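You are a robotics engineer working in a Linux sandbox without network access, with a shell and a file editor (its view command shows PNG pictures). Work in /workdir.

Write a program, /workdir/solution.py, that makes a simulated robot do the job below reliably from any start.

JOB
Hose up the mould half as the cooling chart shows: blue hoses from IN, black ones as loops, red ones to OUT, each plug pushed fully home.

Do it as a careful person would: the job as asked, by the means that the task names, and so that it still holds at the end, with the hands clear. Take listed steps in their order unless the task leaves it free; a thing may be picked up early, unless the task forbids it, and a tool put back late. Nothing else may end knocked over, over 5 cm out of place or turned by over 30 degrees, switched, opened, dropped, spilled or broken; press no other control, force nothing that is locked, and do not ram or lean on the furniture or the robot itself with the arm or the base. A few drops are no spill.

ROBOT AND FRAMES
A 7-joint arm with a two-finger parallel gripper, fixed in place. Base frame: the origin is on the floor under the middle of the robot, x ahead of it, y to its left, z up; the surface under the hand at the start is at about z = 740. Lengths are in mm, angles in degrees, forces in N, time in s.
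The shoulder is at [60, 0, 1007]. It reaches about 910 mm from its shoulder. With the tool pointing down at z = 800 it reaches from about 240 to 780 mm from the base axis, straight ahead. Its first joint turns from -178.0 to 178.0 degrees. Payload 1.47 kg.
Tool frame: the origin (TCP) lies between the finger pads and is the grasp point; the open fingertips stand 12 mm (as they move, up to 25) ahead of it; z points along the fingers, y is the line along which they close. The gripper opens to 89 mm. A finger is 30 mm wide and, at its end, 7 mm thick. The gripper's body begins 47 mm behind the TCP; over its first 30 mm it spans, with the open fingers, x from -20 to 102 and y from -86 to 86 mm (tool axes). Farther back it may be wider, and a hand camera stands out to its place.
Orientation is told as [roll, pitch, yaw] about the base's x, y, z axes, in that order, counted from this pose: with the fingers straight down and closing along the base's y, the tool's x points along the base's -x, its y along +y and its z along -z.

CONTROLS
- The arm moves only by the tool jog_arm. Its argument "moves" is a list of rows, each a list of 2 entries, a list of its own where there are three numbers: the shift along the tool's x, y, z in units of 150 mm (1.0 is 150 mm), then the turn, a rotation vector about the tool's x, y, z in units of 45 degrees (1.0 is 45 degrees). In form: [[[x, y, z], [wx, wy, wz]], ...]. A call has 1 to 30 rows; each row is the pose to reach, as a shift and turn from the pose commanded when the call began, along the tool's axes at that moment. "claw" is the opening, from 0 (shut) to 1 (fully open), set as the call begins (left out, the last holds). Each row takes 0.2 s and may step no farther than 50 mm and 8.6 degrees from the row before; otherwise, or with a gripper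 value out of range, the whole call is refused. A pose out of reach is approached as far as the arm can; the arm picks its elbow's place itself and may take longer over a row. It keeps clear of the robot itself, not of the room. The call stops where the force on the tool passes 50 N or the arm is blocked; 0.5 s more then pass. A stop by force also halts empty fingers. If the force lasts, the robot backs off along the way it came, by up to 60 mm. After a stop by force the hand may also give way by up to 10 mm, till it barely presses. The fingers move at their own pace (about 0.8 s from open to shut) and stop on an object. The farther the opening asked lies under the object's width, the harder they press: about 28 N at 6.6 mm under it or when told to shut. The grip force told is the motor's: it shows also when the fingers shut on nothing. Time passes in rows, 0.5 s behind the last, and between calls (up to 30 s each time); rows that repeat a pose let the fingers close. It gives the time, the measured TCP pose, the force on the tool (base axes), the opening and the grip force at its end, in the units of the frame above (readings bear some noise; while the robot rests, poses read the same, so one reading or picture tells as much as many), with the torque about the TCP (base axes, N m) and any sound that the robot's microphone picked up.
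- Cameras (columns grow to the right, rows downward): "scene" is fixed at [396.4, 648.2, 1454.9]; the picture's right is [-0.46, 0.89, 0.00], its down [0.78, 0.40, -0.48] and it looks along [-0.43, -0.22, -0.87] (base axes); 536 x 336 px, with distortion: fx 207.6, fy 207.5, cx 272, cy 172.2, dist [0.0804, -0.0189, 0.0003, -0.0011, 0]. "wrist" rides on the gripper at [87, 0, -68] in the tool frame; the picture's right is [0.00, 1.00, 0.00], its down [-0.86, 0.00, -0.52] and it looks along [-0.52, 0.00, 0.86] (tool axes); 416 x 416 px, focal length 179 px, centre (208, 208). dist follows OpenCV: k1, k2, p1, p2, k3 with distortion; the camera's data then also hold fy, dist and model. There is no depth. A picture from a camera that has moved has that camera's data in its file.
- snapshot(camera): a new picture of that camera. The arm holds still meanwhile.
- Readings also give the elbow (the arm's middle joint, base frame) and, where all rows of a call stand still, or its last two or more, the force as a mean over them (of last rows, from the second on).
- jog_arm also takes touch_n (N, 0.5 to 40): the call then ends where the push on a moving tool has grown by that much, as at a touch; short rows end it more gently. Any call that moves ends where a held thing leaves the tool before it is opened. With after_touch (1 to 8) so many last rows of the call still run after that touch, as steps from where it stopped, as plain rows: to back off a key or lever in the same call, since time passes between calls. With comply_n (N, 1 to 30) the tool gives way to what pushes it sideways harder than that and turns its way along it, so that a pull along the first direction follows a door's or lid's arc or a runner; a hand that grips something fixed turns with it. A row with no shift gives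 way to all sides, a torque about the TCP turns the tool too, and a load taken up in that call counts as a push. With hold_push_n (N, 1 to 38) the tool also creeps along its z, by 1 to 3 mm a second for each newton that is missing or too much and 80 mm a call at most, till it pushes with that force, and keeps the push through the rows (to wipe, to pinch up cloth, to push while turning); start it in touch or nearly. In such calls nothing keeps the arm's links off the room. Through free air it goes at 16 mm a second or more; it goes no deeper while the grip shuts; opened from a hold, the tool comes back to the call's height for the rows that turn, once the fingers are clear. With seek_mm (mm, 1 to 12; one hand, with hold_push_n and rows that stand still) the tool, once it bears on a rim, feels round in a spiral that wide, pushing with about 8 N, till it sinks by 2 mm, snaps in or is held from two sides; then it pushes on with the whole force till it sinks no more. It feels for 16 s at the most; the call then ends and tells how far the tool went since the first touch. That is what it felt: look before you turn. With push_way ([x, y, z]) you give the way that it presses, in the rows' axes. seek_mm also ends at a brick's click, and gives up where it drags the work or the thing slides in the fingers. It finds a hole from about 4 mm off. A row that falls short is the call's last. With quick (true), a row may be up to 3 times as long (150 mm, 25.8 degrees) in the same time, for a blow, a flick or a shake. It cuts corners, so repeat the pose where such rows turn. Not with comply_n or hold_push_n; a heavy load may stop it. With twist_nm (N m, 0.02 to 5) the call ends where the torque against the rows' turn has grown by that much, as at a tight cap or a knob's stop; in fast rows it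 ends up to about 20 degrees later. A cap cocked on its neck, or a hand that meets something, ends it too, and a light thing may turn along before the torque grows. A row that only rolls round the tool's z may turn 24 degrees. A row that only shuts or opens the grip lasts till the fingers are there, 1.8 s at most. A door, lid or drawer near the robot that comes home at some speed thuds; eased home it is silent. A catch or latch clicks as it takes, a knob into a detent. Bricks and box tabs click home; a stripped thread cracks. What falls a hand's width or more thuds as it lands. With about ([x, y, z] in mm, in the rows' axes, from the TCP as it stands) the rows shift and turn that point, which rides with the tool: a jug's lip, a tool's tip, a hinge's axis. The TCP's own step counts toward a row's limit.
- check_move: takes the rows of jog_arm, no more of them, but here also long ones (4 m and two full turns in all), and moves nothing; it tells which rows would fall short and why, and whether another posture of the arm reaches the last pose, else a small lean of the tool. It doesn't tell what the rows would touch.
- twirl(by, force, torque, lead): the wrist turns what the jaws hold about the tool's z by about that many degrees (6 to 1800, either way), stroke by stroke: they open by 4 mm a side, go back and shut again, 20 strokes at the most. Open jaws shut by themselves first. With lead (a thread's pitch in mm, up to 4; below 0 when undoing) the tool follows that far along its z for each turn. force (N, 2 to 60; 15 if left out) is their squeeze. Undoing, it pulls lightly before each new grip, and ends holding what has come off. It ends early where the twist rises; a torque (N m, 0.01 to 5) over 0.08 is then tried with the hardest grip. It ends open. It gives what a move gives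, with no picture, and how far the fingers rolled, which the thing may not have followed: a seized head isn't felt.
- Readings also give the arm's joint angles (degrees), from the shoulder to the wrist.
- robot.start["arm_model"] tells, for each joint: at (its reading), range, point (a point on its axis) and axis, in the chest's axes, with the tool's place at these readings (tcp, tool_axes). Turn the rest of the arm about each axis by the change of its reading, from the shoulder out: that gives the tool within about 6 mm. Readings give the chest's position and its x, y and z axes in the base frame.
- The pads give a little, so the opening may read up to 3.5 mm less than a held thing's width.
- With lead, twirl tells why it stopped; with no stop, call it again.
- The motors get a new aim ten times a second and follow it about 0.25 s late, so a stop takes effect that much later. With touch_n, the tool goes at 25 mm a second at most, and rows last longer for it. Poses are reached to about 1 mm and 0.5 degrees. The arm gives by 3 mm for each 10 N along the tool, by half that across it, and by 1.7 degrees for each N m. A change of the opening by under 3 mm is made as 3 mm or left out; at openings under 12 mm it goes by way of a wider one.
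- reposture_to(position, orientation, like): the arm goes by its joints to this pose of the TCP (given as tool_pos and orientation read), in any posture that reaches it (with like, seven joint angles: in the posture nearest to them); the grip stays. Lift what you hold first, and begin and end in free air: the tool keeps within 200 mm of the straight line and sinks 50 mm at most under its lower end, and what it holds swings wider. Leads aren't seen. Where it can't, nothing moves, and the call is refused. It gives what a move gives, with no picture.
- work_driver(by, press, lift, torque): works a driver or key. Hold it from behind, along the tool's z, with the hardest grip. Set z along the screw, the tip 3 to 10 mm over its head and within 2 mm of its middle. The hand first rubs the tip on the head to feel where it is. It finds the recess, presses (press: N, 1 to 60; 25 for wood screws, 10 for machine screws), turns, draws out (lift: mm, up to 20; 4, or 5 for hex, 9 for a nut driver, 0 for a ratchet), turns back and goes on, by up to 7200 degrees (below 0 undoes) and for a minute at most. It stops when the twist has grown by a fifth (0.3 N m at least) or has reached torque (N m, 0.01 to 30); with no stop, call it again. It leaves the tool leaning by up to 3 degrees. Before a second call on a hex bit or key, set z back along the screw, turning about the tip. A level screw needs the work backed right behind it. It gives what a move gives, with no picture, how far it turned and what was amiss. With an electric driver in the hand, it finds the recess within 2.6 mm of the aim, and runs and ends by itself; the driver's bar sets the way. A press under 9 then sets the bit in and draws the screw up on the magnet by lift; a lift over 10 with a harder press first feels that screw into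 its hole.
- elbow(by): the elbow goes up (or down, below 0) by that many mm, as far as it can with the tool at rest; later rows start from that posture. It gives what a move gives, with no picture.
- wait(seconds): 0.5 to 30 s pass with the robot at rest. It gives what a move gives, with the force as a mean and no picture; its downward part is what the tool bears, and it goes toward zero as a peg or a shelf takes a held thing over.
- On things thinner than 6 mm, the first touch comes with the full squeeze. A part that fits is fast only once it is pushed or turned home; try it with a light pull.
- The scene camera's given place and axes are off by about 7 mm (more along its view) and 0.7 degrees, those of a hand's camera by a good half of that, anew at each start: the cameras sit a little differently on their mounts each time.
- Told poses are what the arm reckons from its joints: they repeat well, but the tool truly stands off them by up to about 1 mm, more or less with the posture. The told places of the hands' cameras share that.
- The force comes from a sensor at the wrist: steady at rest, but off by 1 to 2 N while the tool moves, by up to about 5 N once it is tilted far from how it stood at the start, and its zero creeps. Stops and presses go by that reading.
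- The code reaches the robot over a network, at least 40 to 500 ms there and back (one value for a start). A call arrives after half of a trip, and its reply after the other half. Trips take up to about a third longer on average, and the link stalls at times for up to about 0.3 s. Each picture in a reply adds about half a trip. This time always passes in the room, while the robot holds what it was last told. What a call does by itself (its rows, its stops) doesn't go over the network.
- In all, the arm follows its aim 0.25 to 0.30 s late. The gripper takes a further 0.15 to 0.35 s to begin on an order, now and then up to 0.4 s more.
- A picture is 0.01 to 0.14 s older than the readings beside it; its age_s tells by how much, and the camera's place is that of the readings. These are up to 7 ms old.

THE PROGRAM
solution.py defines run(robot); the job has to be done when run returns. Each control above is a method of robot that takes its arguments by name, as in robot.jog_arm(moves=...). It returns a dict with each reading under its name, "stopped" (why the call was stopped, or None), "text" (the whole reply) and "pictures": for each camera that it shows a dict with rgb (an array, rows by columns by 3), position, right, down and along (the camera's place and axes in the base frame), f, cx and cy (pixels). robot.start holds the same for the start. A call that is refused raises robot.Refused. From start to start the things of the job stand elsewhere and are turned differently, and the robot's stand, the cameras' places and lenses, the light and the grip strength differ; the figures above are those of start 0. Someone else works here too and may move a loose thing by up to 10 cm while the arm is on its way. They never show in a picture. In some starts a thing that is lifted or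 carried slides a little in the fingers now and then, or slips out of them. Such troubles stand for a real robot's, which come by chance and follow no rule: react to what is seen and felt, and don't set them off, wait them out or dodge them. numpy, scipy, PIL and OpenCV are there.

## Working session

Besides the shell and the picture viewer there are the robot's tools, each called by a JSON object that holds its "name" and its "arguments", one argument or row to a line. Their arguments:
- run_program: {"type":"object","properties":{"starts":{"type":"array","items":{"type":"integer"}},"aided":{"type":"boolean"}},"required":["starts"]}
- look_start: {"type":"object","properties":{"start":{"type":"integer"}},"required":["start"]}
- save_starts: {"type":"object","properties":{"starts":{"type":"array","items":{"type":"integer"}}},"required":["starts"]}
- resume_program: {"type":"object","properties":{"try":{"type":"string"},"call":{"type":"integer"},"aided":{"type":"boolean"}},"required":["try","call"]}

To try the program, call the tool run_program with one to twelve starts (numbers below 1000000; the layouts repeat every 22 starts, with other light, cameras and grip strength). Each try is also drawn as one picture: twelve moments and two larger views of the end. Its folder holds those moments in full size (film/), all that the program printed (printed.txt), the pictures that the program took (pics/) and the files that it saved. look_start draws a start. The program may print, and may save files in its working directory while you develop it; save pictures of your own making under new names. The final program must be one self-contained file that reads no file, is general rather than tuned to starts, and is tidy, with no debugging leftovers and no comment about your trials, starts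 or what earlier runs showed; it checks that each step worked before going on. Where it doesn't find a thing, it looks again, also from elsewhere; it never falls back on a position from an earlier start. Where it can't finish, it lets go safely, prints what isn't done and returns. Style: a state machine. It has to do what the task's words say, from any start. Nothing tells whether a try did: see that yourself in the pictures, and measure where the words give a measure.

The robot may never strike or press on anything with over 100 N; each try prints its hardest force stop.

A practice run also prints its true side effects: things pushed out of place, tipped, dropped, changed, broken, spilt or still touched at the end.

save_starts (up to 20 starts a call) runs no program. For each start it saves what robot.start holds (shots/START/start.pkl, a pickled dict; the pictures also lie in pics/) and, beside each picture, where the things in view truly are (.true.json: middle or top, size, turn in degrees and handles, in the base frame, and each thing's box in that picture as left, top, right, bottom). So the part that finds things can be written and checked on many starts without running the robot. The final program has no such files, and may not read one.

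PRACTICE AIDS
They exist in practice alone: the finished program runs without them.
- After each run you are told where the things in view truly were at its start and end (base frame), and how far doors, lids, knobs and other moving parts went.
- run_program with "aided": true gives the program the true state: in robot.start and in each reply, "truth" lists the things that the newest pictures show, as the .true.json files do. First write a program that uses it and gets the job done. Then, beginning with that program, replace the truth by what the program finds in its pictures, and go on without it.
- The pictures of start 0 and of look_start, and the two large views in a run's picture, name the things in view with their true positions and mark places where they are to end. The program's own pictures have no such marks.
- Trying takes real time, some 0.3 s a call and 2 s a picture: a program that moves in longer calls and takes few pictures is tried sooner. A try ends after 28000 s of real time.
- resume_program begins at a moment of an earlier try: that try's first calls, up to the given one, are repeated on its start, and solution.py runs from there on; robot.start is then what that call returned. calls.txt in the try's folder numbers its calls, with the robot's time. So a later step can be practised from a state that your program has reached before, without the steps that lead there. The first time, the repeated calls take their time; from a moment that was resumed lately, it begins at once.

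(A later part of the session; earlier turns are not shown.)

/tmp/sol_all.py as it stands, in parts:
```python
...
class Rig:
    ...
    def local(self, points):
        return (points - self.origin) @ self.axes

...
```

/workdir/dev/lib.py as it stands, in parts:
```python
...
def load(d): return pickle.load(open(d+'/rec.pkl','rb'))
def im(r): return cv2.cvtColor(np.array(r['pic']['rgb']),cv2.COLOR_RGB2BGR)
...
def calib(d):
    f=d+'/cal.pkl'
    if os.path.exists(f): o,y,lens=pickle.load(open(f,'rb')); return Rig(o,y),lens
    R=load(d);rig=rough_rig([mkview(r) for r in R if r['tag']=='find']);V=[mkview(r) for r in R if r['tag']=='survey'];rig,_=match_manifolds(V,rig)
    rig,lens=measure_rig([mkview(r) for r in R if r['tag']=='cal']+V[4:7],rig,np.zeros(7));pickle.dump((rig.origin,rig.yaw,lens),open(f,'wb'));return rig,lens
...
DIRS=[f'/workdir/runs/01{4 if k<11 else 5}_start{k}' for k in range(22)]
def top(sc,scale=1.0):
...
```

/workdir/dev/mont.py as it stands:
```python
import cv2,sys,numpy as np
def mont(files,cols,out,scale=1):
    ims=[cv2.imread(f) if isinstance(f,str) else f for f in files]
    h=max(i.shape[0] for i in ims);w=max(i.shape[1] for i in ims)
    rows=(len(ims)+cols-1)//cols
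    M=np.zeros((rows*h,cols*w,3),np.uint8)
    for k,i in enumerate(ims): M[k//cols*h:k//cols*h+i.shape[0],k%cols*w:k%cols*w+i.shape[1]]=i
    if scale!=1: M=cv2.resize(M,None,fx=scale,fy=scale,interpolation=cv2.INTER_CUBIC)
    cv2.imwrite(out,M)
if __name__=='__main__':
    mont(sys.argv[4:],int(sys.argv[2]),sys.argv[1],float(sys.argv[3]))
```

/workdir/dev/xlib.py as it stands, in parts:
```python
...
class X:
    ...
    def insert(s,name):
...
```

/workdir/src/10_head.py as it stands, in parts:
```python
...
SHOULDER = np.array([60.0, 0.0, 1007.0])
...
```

View /workdir/dev/s0.png

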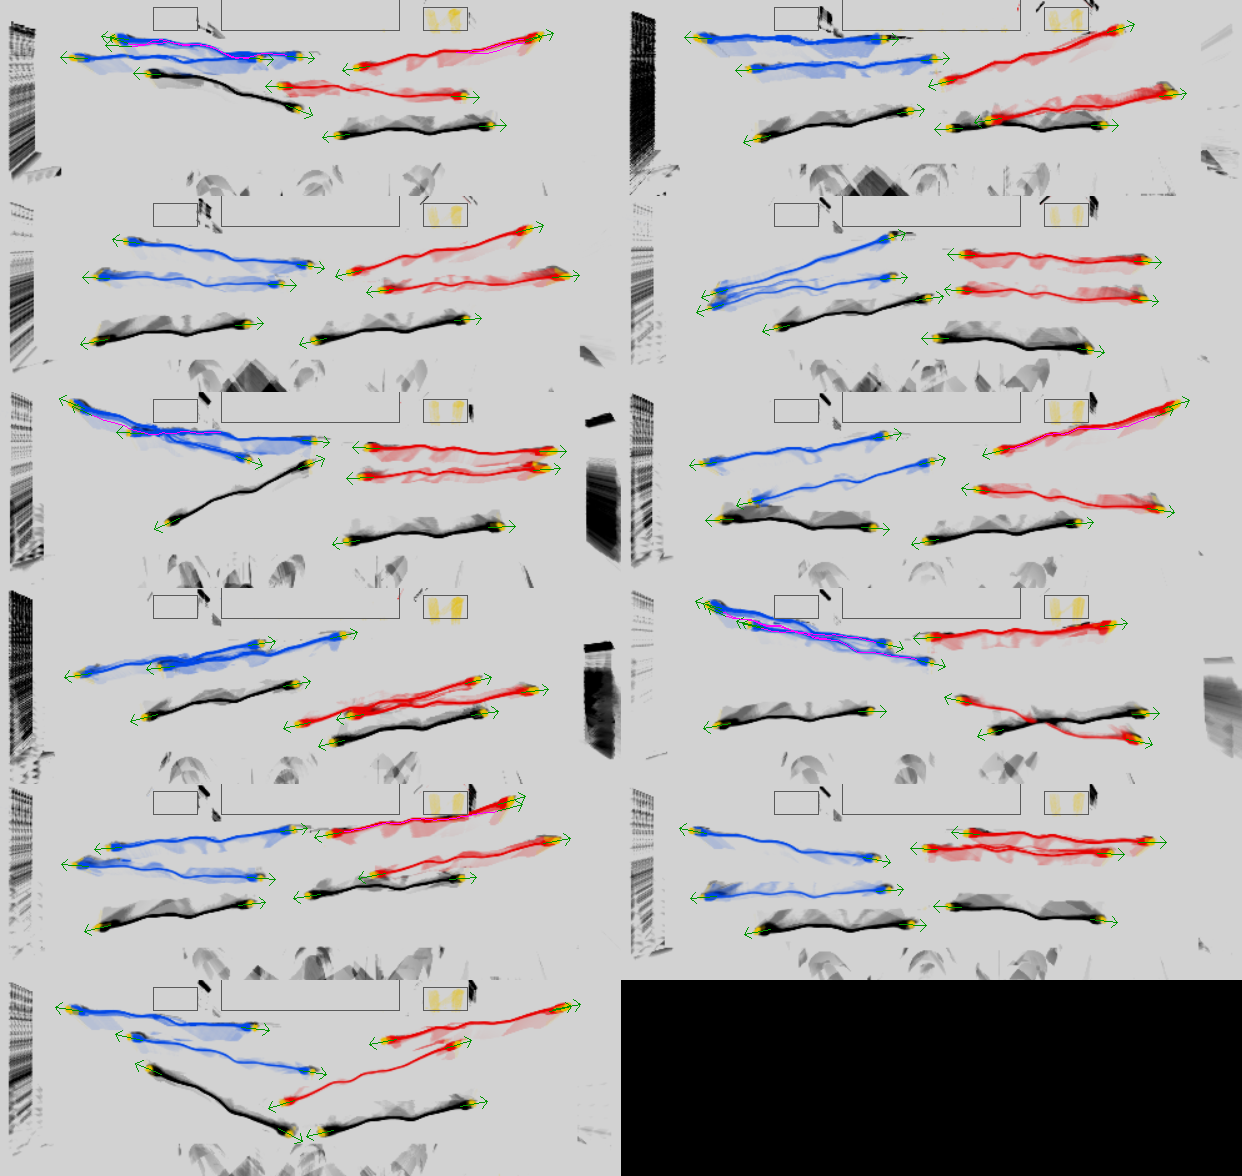

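View /workdir/dev/s11.png

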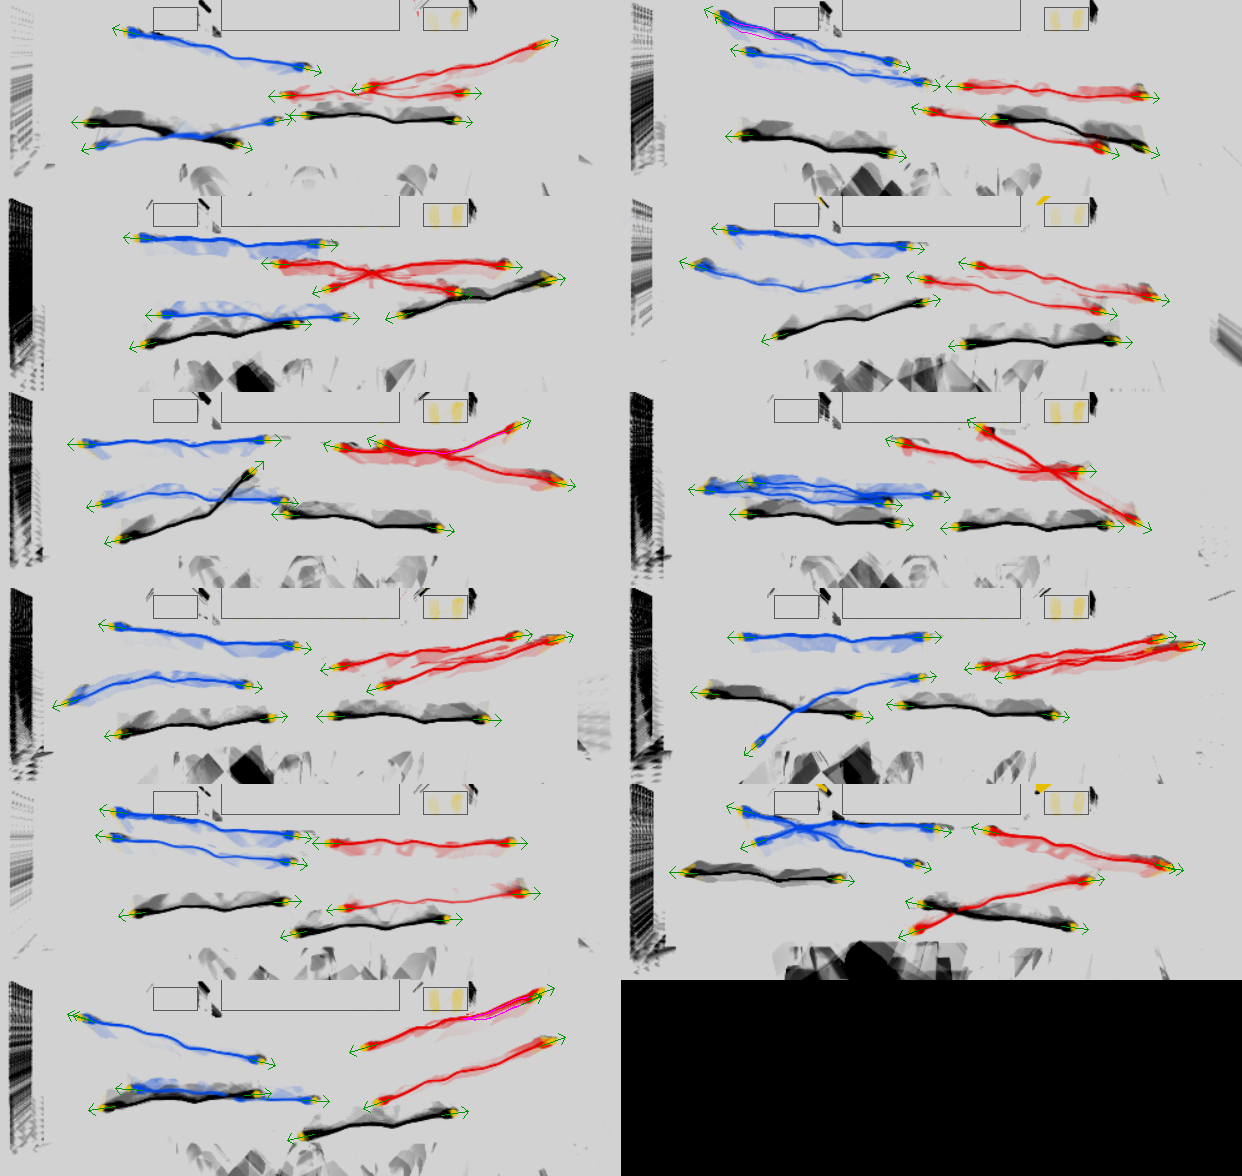

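```bash
cd /workdir
cat > dev/t1.py <<'E'
import sys; sys.path.insert(0,'/workdir/dev')
from lib import *
for k in (0,7,13,14,20):
    R=load(DIRS[k]);print(k,calib(DIRS[k])[0].local(SHOULDER).round()[:2],[np.round(r['q'])[[1,2,5]].astype(int).tolist() for r in R if r['tag'] in('survey','cal')])
I=[im(r) for k in (0,3,11,20) for r in load(DIRS[k]) if r['tag']=='chart']
cv2.imwrite('dev/a.png',np.vstack([np.hstack([x[:300] for x in I[a:a+3]]) for a in (0,4)]))
E
python3 dev/t1.py; ls runs/015_start11/pics | head -4; cat runs/015_start11/pics/*1_wrist.json | head -c 600; df -h /workdir | tail -1
```

```text
0 [-632.   42.] [[39, -10, 81], [14, -5, 69], [5, 8, 66], [20, 16, 71], [-22, 16, 28], [-30, -25, 27], [-13, -103, 36], [-20, -138, 24], [-14, -126, 33], [-21, -115, 36], [-85, -85, 62], [-79, -83, 69], [-76, -86, 64]]
7 [-615.  184.] [[42, -32, 84], [25, -34, 73], [4, -24, 66], [11, -10, 68], [-30, -13, 30], [-33, -53, 31], [-39, -107, 45], [-26, -154, 23], [-13, -151, 25], [-6, -141, 13], [-60, -97, -94], [-61, -94, -94], [-62, -91, -94]]
13 [-533.   92.] [[32, -22, 77], [-2, -15, 65], [-12, 2, 65], [5, 21, 66], [-41, 20, 36], [-56, -25, 41], [-30, -75, 39], [10, -62, 14], [22, -107, 23], [28, -104, 12], [3, -161, 37], [7, -151, 36], [21, -110, 31]]
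14 [-532.   -8.] [[15, -20, 69], [-9, -6, 65], [-7, 15, 65], [21, 24, 72], [-22, 27, 37], [-53, -13, 38], [-44, -57, 40], [-4, -19, 13], [-10, -2, 26], [-6, 16, 24], [-29, -81, 16], [-24, -67, 24], [-5, -64, 12]]
20 [-465.   85.] [[28, -47, 74], [-16, -39, 66], [-25, -13, 67], [-4, 7, 64], [-52, 14, 46], [-64, -39, 47], [-56, -73, 53], [-7, -51, 11], [-21, -22, 23], [-24, 1, 18], [-96, -80, 72], [-90, -74, 77], [-81, -75, 67]]
000_scene.json
000_scene.png
000_wrist.json
000_wrist.png
/dev/vda        252G  2.1G   80G   3% /cat: 'runs/015_start11/pics/*1_wrist.json': No such file or directory
```

View /workdir/dev/a.png

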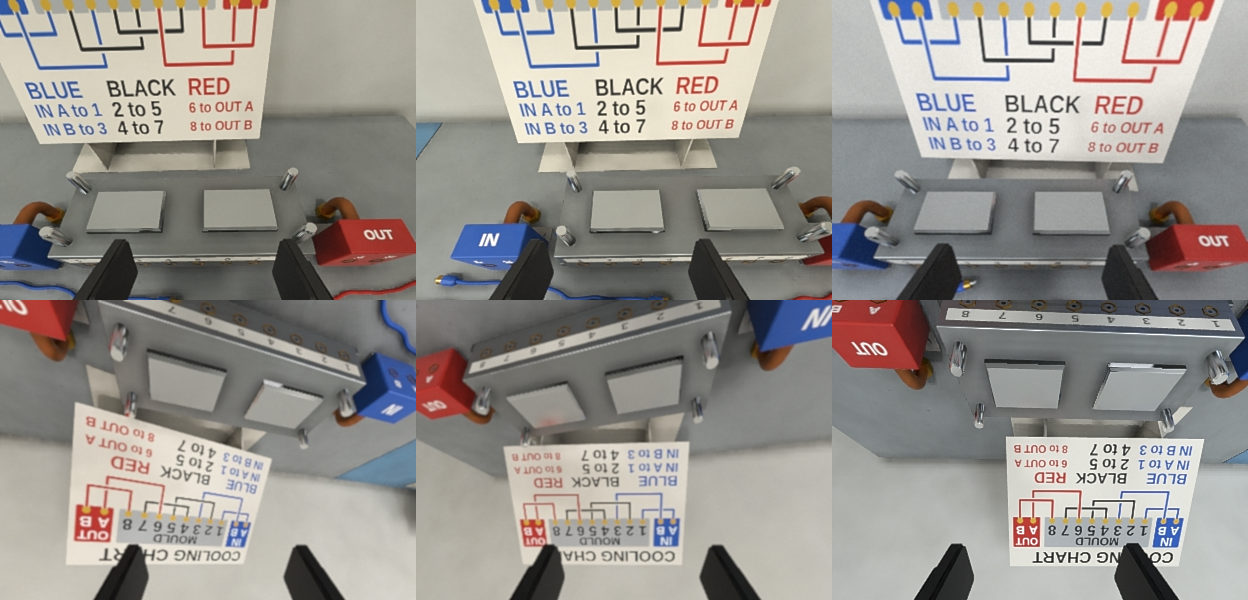

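```bash
cd /workdir && ls src dev && wc -l src/*.py dev/*.py && cat src/10_head.py src/20_arm.py src/25_hand.py src/30_view.py
```

```text
dev:
a.png
b.png
ba0.pkl
ba0.py
base.py
collect_main.py
e1.py
e2.py
kin.py
lib.py
mk.sh
mont.py
pk.py
s.png
s0.png
s11.png
t1.py
t_plugs.py
t_scene.py
w.png
xlib.py

src:
10_head.py
20_arm.py
25_hand.py
30_view.py
40_rig.py
50_plugs.py
55_scene.py
   76 src/10_head.py
  170 src/20_arm.py
   22 src/25_hand.py
   56 src/30_view.py
  180 src/40_rig.py
  128 src/50_plugs.py
  116 src/55_scene.py
   48 dev/ba0.py
   28 dev/base.py
   41 dev/collect_main.py
   20 dev/e1.py
   12 dev/e2.py
   37 dev/kin.py
   45 dev/lib.py
   11 dev/mont.py
    6 dev/pk.py
    6 dev/t1.py
   19 dev/t_plugs.py
   26 dev/t_scene.py
   80 dev/xlib.py
 1127 total
"""Hose up a mould half as its cooling chart shows.

Lengths are in mm, angles in degrees, forces in N.  The mould and its two manifolds
are called the rig.  Rig coordinates are (into the port face, to the left, up), from
the middle of the row of ports.
"""
import itertools

import cv2
import numpy as np
from scipy import ndimage
from scipy.optimize import least_squares
from scipy.spatial.transform import Rotation

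UP = np.array([0.0, 0.0, 1.0])
SHOULDER = np.array([60.0, 0.0, 1007.0])
WRIST_BEHIND, WRIST_ASIDE = 250.0, 76.0
STRETCH = (170.0, 640.0)
NOMINAL_BENCH = 740.0
FULL_OPENING = 89.0

# The rig: where each port lies along the face, and how high things stand.
PORTS = {"IN A": 291.0, "IN B": 249.0,
         **{str(k + 1): 147.0 - 42.0 * k for k in range(8)},
         "OUT A": -249.0, "OUT B": -291.0}
PORT_HEIGHT = 48.0
MANIFOLD_SPAN = 540.0
MANIFOLD = ((0.0, 226.0, -40.0), (46.0, 314.0, 44.0))
MOULD = ((0.0, -178.0, -48.0), (128.0, 178.0, 44.0))
BASE_PLATE = ((-6.0, -200.0, -48.0), (134.0, 200.0, -35.0))
GUIDE_PINS = ((6.0, -178.0, 44.0), (150.0, 178.0, 90.0))

# The hoses.  A plug is measured along its axis from its middle, the pin being ahead.
HOSE_LENGTH = {"blue": 322.0, "black": 262.0, "red": 322.0}
HOSE_RADIUS = 3.5
PLUG_RADIUS = 8.5
PLUG_HALF = 20.0
PLUG_BODY = ((-20.0, 4.5), (-17.5, 6.8), (-14.5, 8.4), (1.3, 8.4))
PLUG_COLLAR = ((1.3, 7.6), (11.0, 7.6))
PLUG_FACE = ((11.0, 7.0),)
PLUG_PIN = ((11.0, 2.3), (19.5, 2.0))
CIRCLE = np.array([(np.cos(a), np.sin(a)) for a in np.arange(12) * np.pi / 6])
PAINT = {"bench": (95, 95, 95), "blue": (45, 80, 160), "red": (150, 36, 32), "black": (42, 42, 42),
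         "brass": (135, 104, 34), "dull brass": (60, 46, 18), "steel": (170, 170, 170)}


class Trouble(Exception):
    """A step did not work out as it should."""


def unit(v):
    v = np.asarray(v, float)
    return v / np.maximum(np.linalg.norm(v, axis=-1, keepdims=True), 1e-9)


def wrap(angle):
    return (angle + 180.0) % 360.0 - 180.0


def direction(yaw, pitch=0.0):
    """Unit vector with this compass angle, raised by pitch."""
    yaw, pitch = np.radians(yaw), np.radians(pitch)
    return np.array([np.cos(yaw) * np.cos(pitch), np.sin(yaw) * np.cos(pitch), np.sin(pitch)])


def compass(v):
    return float(np.degrees(np.arctan2(v[1], v[0])))


def ramp(x, low, high):
    return np.clip((x - low) / (high - low), 0.0, 1.0)


def sample(image, uv):
    """Bilinear look-up of pixel positions (..., 2) in a picture."""
    return ndimage.map_coordinates(image, [uv[..., 1], uv[..., 0]], order=1, mode="nearest")


# ---------------------------------------------------------------------------- the arm

class Pose:
    """A tool pose.  The hand faces along yaw with its camera behind it; pitch raises
    that direction and roll turns the hand about it.  The yaw is not wrapped, so it
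    also tells on which side of its travel the wrist stands."""

    FLIP = np.diag([-1.0, 1.0, -1.0])

    def __init__(self, position, yaw, pitch=0.0, roll=0.0):
        self.position = np.array(position, float)
        self.yaw, self.pitch, self.roll = float(yaw), float(pitch), float(roll)

    @property
    def angles(self):
        return [self.roll, -self.pitch, wrap(self.yaw)]

    @property
    def axes(self):
        return Rotation.from_euler("xyz", self.angles, degrees=True).as_matrix() @ self.FLIP

    def shifted(self, by):
        return Pose(self.position + by, self.yaw, self.pitch, self.roll)

    def at_height(self, z):
        return self.shifted(UP * (z - self.position[2]))

    def toward(self, other, share, swing=False):
        """The pose part way to another: in a line, or swinging round the shoulder."""
        position = self.position + share * (other.position - self.position)
        if swing:
            a, b = self.position - SHOULDER, other.position - SHOULDER
            radius = (1 - share) * np.hypot(*a[:2]) + share * np.hypot(*b[:2])
            bearing = compass(a) + share * wrap(compass(b) - compass(a))
            position[:2] = (SHOULDER + radius * direction(bearing))[:2]
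        mine = np.array([self.yaw, self.pitch, self.roll])
        return Pose(position, *(mine + share * ([other.yaw, other.pitch, other.roll] - mine)))

    @property
    def stretch(self):
        """How far the wrist stands from the shoulder."""
        tool = self.axes[:, 2]
        offset = self.position - SHOULDER - WRIST_BEHIND * tool
        outward = unit(offset * [1, 1, 0])
        return float(np.linalg.norm(offset - WRIST_ASIDE * unit(outward - (outward @ tool) * tool)))

    @property
    def reachable(self):
        return STRETCH[0] < self.stretch < STRETCH[1]

    def within_reach(self):
        """The same pose, moved in or out as far as the arm needs it to."""
        pose, outward = self, unit((self.position - SHOULDER) * [1, 1, 0])
        for _ in range(60):
            if STRETCH[0] + 15.0 < pose.stretch < STRETCH[1] - 20.0:
                break
            pose = pose.shifted(outward * (8.0 if pose.stretch < 400.0 else -8.0))
        return pose


def wrist_angle(position, yaw):
    """What the last joint reads for a hand pointing down, with the elbow upright."""
    return compass(position - SHOULDER) + 180.0 - yaw


def yaw_within_travel(position, yaw, wrist=0.0):
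    """The same direction, unwrapped so that the wrist stands nearest to this angle."""
    return yaw + 360.0 * round((wrist_angle(position, yaw) - wrist) / 360.0)


class Arm:
    """Moves the tool between poses and keeps track of the pose that is commanded."""

    def __init__(self, robot):
        self.robot = robot
        self.reading = robot.start
        self.aim = self.pose
        self.heard = ""

    @property
    def pose(self):
        roll, pitch, yaw = self.reading["orientation"]
        position = np.array(self.reading["tool_pos"], float)
        yaw = yaw_within_travel(position, yaw, self.reading["joint angles"][6])
        return Pose(position, yaw, -pitch, roll)

    @property
    def width(self):
        return self.reading["width"]

    @property
    def force(self):
        return np.array(self.reading.get("mean force", self.reading["wrist_force"]), float)

    def rows_through(self, waypoints, step, turn, swing):
        poses, last = [], self.aim
        for goal in waypoints:
            trace = [last.toward(goal, s, swing).position for s in np.linspace(0, 1, 9)]
            length = np.linalg.norm(np.diff(trace, axis=0), axis=1).sum()
            angle = np.linalg.norm([goal.yaw - last.yaw, abs(goal.pitch - last.pitch)
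                                    + abs(goal.roll - last.roll)])
            count = int(np.ceil(max(length / step, angle / turn, 1e-3)))
            poses += [last.toward(goal, (k + 1) / count, swing) for k in range(count)]
            last = goal
        return poses

    def move(self, *waypoints, step=42.0, turn=7.5, swing=False, opening=None, rest=0, **guard):
        """Go through the waypoints.  Returns why the move was stopped, or None."""
        poses = self.rows_through(waypoints, step, turn, swing)
        poses += poses[-1:] * rest
        if opening is not None:
            guard["claw"] = float(np.clip(opening / FULL_OPENING, 0.0, 1.0))
        self.heard = ""
        while poses:
            count = 22 if len(poses) > 22 else len(poses)
            batch, poses = poses[:count], poses[count:]
            axes = self.aim.axes
            rows = [[(axes.T @ (p.position - self.aim.position) / 150.0).tolist(),
                     (Rotation.from_matrix(axes.T @ p.axes).as_rotvec(degrees=True) / 45.0).tolist()]
                    for p in batch]
            self.reading = self.robot.jog_arm(moves=rows, **guard)
            self.heard += str(self.reading.get("heard", ""))
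            self.aim = batch[-1]
            if self.reading["stopped"]:
                self.aim = self.pose
                return self.reading["stopped"]
        return None

    def miss(self, goal):
        """How far the tool stands off a pose, in mm and in degrees."""
        pose = self.pose
        angle = Rotation.from_matrix(pose.axes.T @ goal.axes).magnitude()
        return np.linalg.norm(pose.position - goal.position), np.degrees(angle)

    def travel(self, *waypoints, **how):
        """A move through free air, which has to arrive."""
        stopped = self.move(*waypoints, **how)
        distance, angle = self.miss(waypoints[-1])
        if not stopped and (distance > 2.0 or angle > 1.2) and np.linalg.norm(self.force) < 6.0:
            self.move(self.aim, rest=2)
            self.aim = self.pose
            stopped = self.move(waypoints[-1], step=20.0, rest=1)
            distance, angle = self.miss(waypoints[-1])
        if stopped or distance > 4.0 or angle > 2.5:
            self.aim = self.pose
            raise Trouble(f"the arm fell short of its aim ({stopped or 'not reached'})")

    def grip(self, opening):
        self.move(self.aim, opening=opening, rest=2)

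    def reposture(self, goal, swivel=0.0):
        """Go to a pose by the joints, with the elbow upright or swung out by swivel."""
        offset = goal.position - SHOULDER
        stretch = np.hypot(offset[0], offset[1]) - 400.0
        like = [compass(offset) - 0.7 * swivel, 0.16 * stretch, swivel, 120.0 - 0.16 * stretch,
                -0.6 * swivel, 60.0, np.clip(wrist_angle(goal.position, goal.yaw), -170, 170)]
        try:
            self.reading = self.robot.reposture_to(position=goal.position.tolist(),
                                                   orientation=goal.angles,
                                                   like=[float(a) for a in like])
        except self.robot.Refused:
            return False
        self.aim = self.pose
        return not self.reading["stopped"]

    def photograph(self, lens):
        picture = self.robot.snapshot(camera="wrist")["pictures"]["wrist"]
        return View(picture, lens, self.pose, self.width)


def fingertip_reach(opening):
    """How far the fingertips stand ahead of the TCP; they ride on 55 mm links."""
    return np.sqrt(55.0 ** 2 - (opening / 2 - 9.0) ** 2) - 30.0


def hand_parts(opening):
    """The corners of the hand's convex parts in tool axes: both fingertips, then the
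    fingers' roots and links, the body and the camera."""
    gap, tip = opening / 2, fingertip_reach(opening)
    outlines = [(15.5, [(gap, tip), (gap + 7, tip), (gap + 13, tip - 37), (gap, tip - 37)]),
                (13.0, [(gap + 2, tip - 35), (gap + 17, tip - 35), (gap + 35, tip - 60),
                        (gap + 2, tip - 52)]),
                (14.0, [(gap + 2, tip - 46), (gap + 35, tip - 58), (gap / 1.6 + 56, tip / 2 - 72),
                        (60, -95), (10, -76)])]
    parts = [np.array([(x, side * y, z) for y, z in outline for x in (-half, half)])
             for half, outline in outlines for side in (-1, 1)]
    for layers in (((-20, 20, 42, -47), (-40, 40, 55, -110)), ((70, 103, 23, -54), (70, 103, 23, -90))):
        parts.append(np.array([(x, y, z) for back, front, half, z in layers
                               for x in (back, front) for y in (-half, half)], float))
    return parts


# ---------------------------------------------------------------------------- pictures

class View:
    """A wrist picture.  The lens holds what calibration adds to the camera's told data:
    a shift and a turn in its own axes and a change of its focal length."""

    def __init__(self, picture, lens, pose, opening):
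        self.picture, self.pose, self.opening = picture, pose, opening
        self.calibrate(lens)
        rgb = np.asarray(picture["rgb"], np.float32) + 1.0
        plain = rgb[rgb.max(axis=2) < 1.45 * rgb.min(axis=2)]
        plain = plain[plain[:, 1] > 0.8 * np.median(plain[:, 1])]
        cast = np.median(plain / plain.mean(axis=1, keepdims=True), axis=0)
        self.rgb = rgb / cast.astype(np.float32)
        self.grey = self.rgb.mean(axis=2)
        hand = self.silhouette([pose.position + part @ pose.axes.T
                                for part in hand_parts(opening)[:-1]])
        hand[[0, -1]], hand[:, [0, -1]] = True, True
        self.clearance = ndimage.distance_transform_edt(~hand)

    def calibrate(self, lens):
        p = self.picture
        told = np.column_stack([p["right"], p["down"], p["along"]])
        self.origin = p["position"] + told @ lens[:3]
        self.axes = told @ Rotation.from_rotvec(lens[3:6]).as_matrix()
        self.focal = p["f"] * (1.0 + lens[6])
        self.centre = np.array([p["cx"], p["cy"]]) - 0.5

    def project(self, points):
        local = (points - self.origin) @ self.axes
        return local[..., :2] / np.maximum(local[..., 2:], 1.0) * self.focal + self.centre

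    def rays(self, uv):
        flat = (np.asarray(uv, float) - self.centre) / self.focal
        return unit(np.concatenate([flat, np.ones_like(flat[..., :1])], axis=-1) @ self.axes.T)

    def on_level(self, uv, z):
        rays = self.rays(uv)
        return self.origin + rays * ((z - self.origin[2]) / np.minimum(rays[..., 2:], -1e-3))

    def silhouette(self, solids):
        """Mask of convex solids, each given by its corners."""
        mask = np.zeros(self.grey.shape, np.uint8)
        for corners in solids:
            outline = cv2.convexHull((16 * self.project(corners).clip(-4000, 4000)).astype(np.int32))
            cv2.fillConvexPoly(mask, outline, 1, shift=4)
        return mask > 0

    def shows(self, uv, margin=3.0):
        """Whether pixels lie in the picture and clear of the hand."""
        return sample(self.clearance, np.atleast_2d(uv)).reshape(uv.shape[:-1]) > margin

    def sees(self, point, margin=3.0):
        return (point - self.origin) @ self.axes[:, 2] > 15.0 and self.shows(self.project(point), margin)
```

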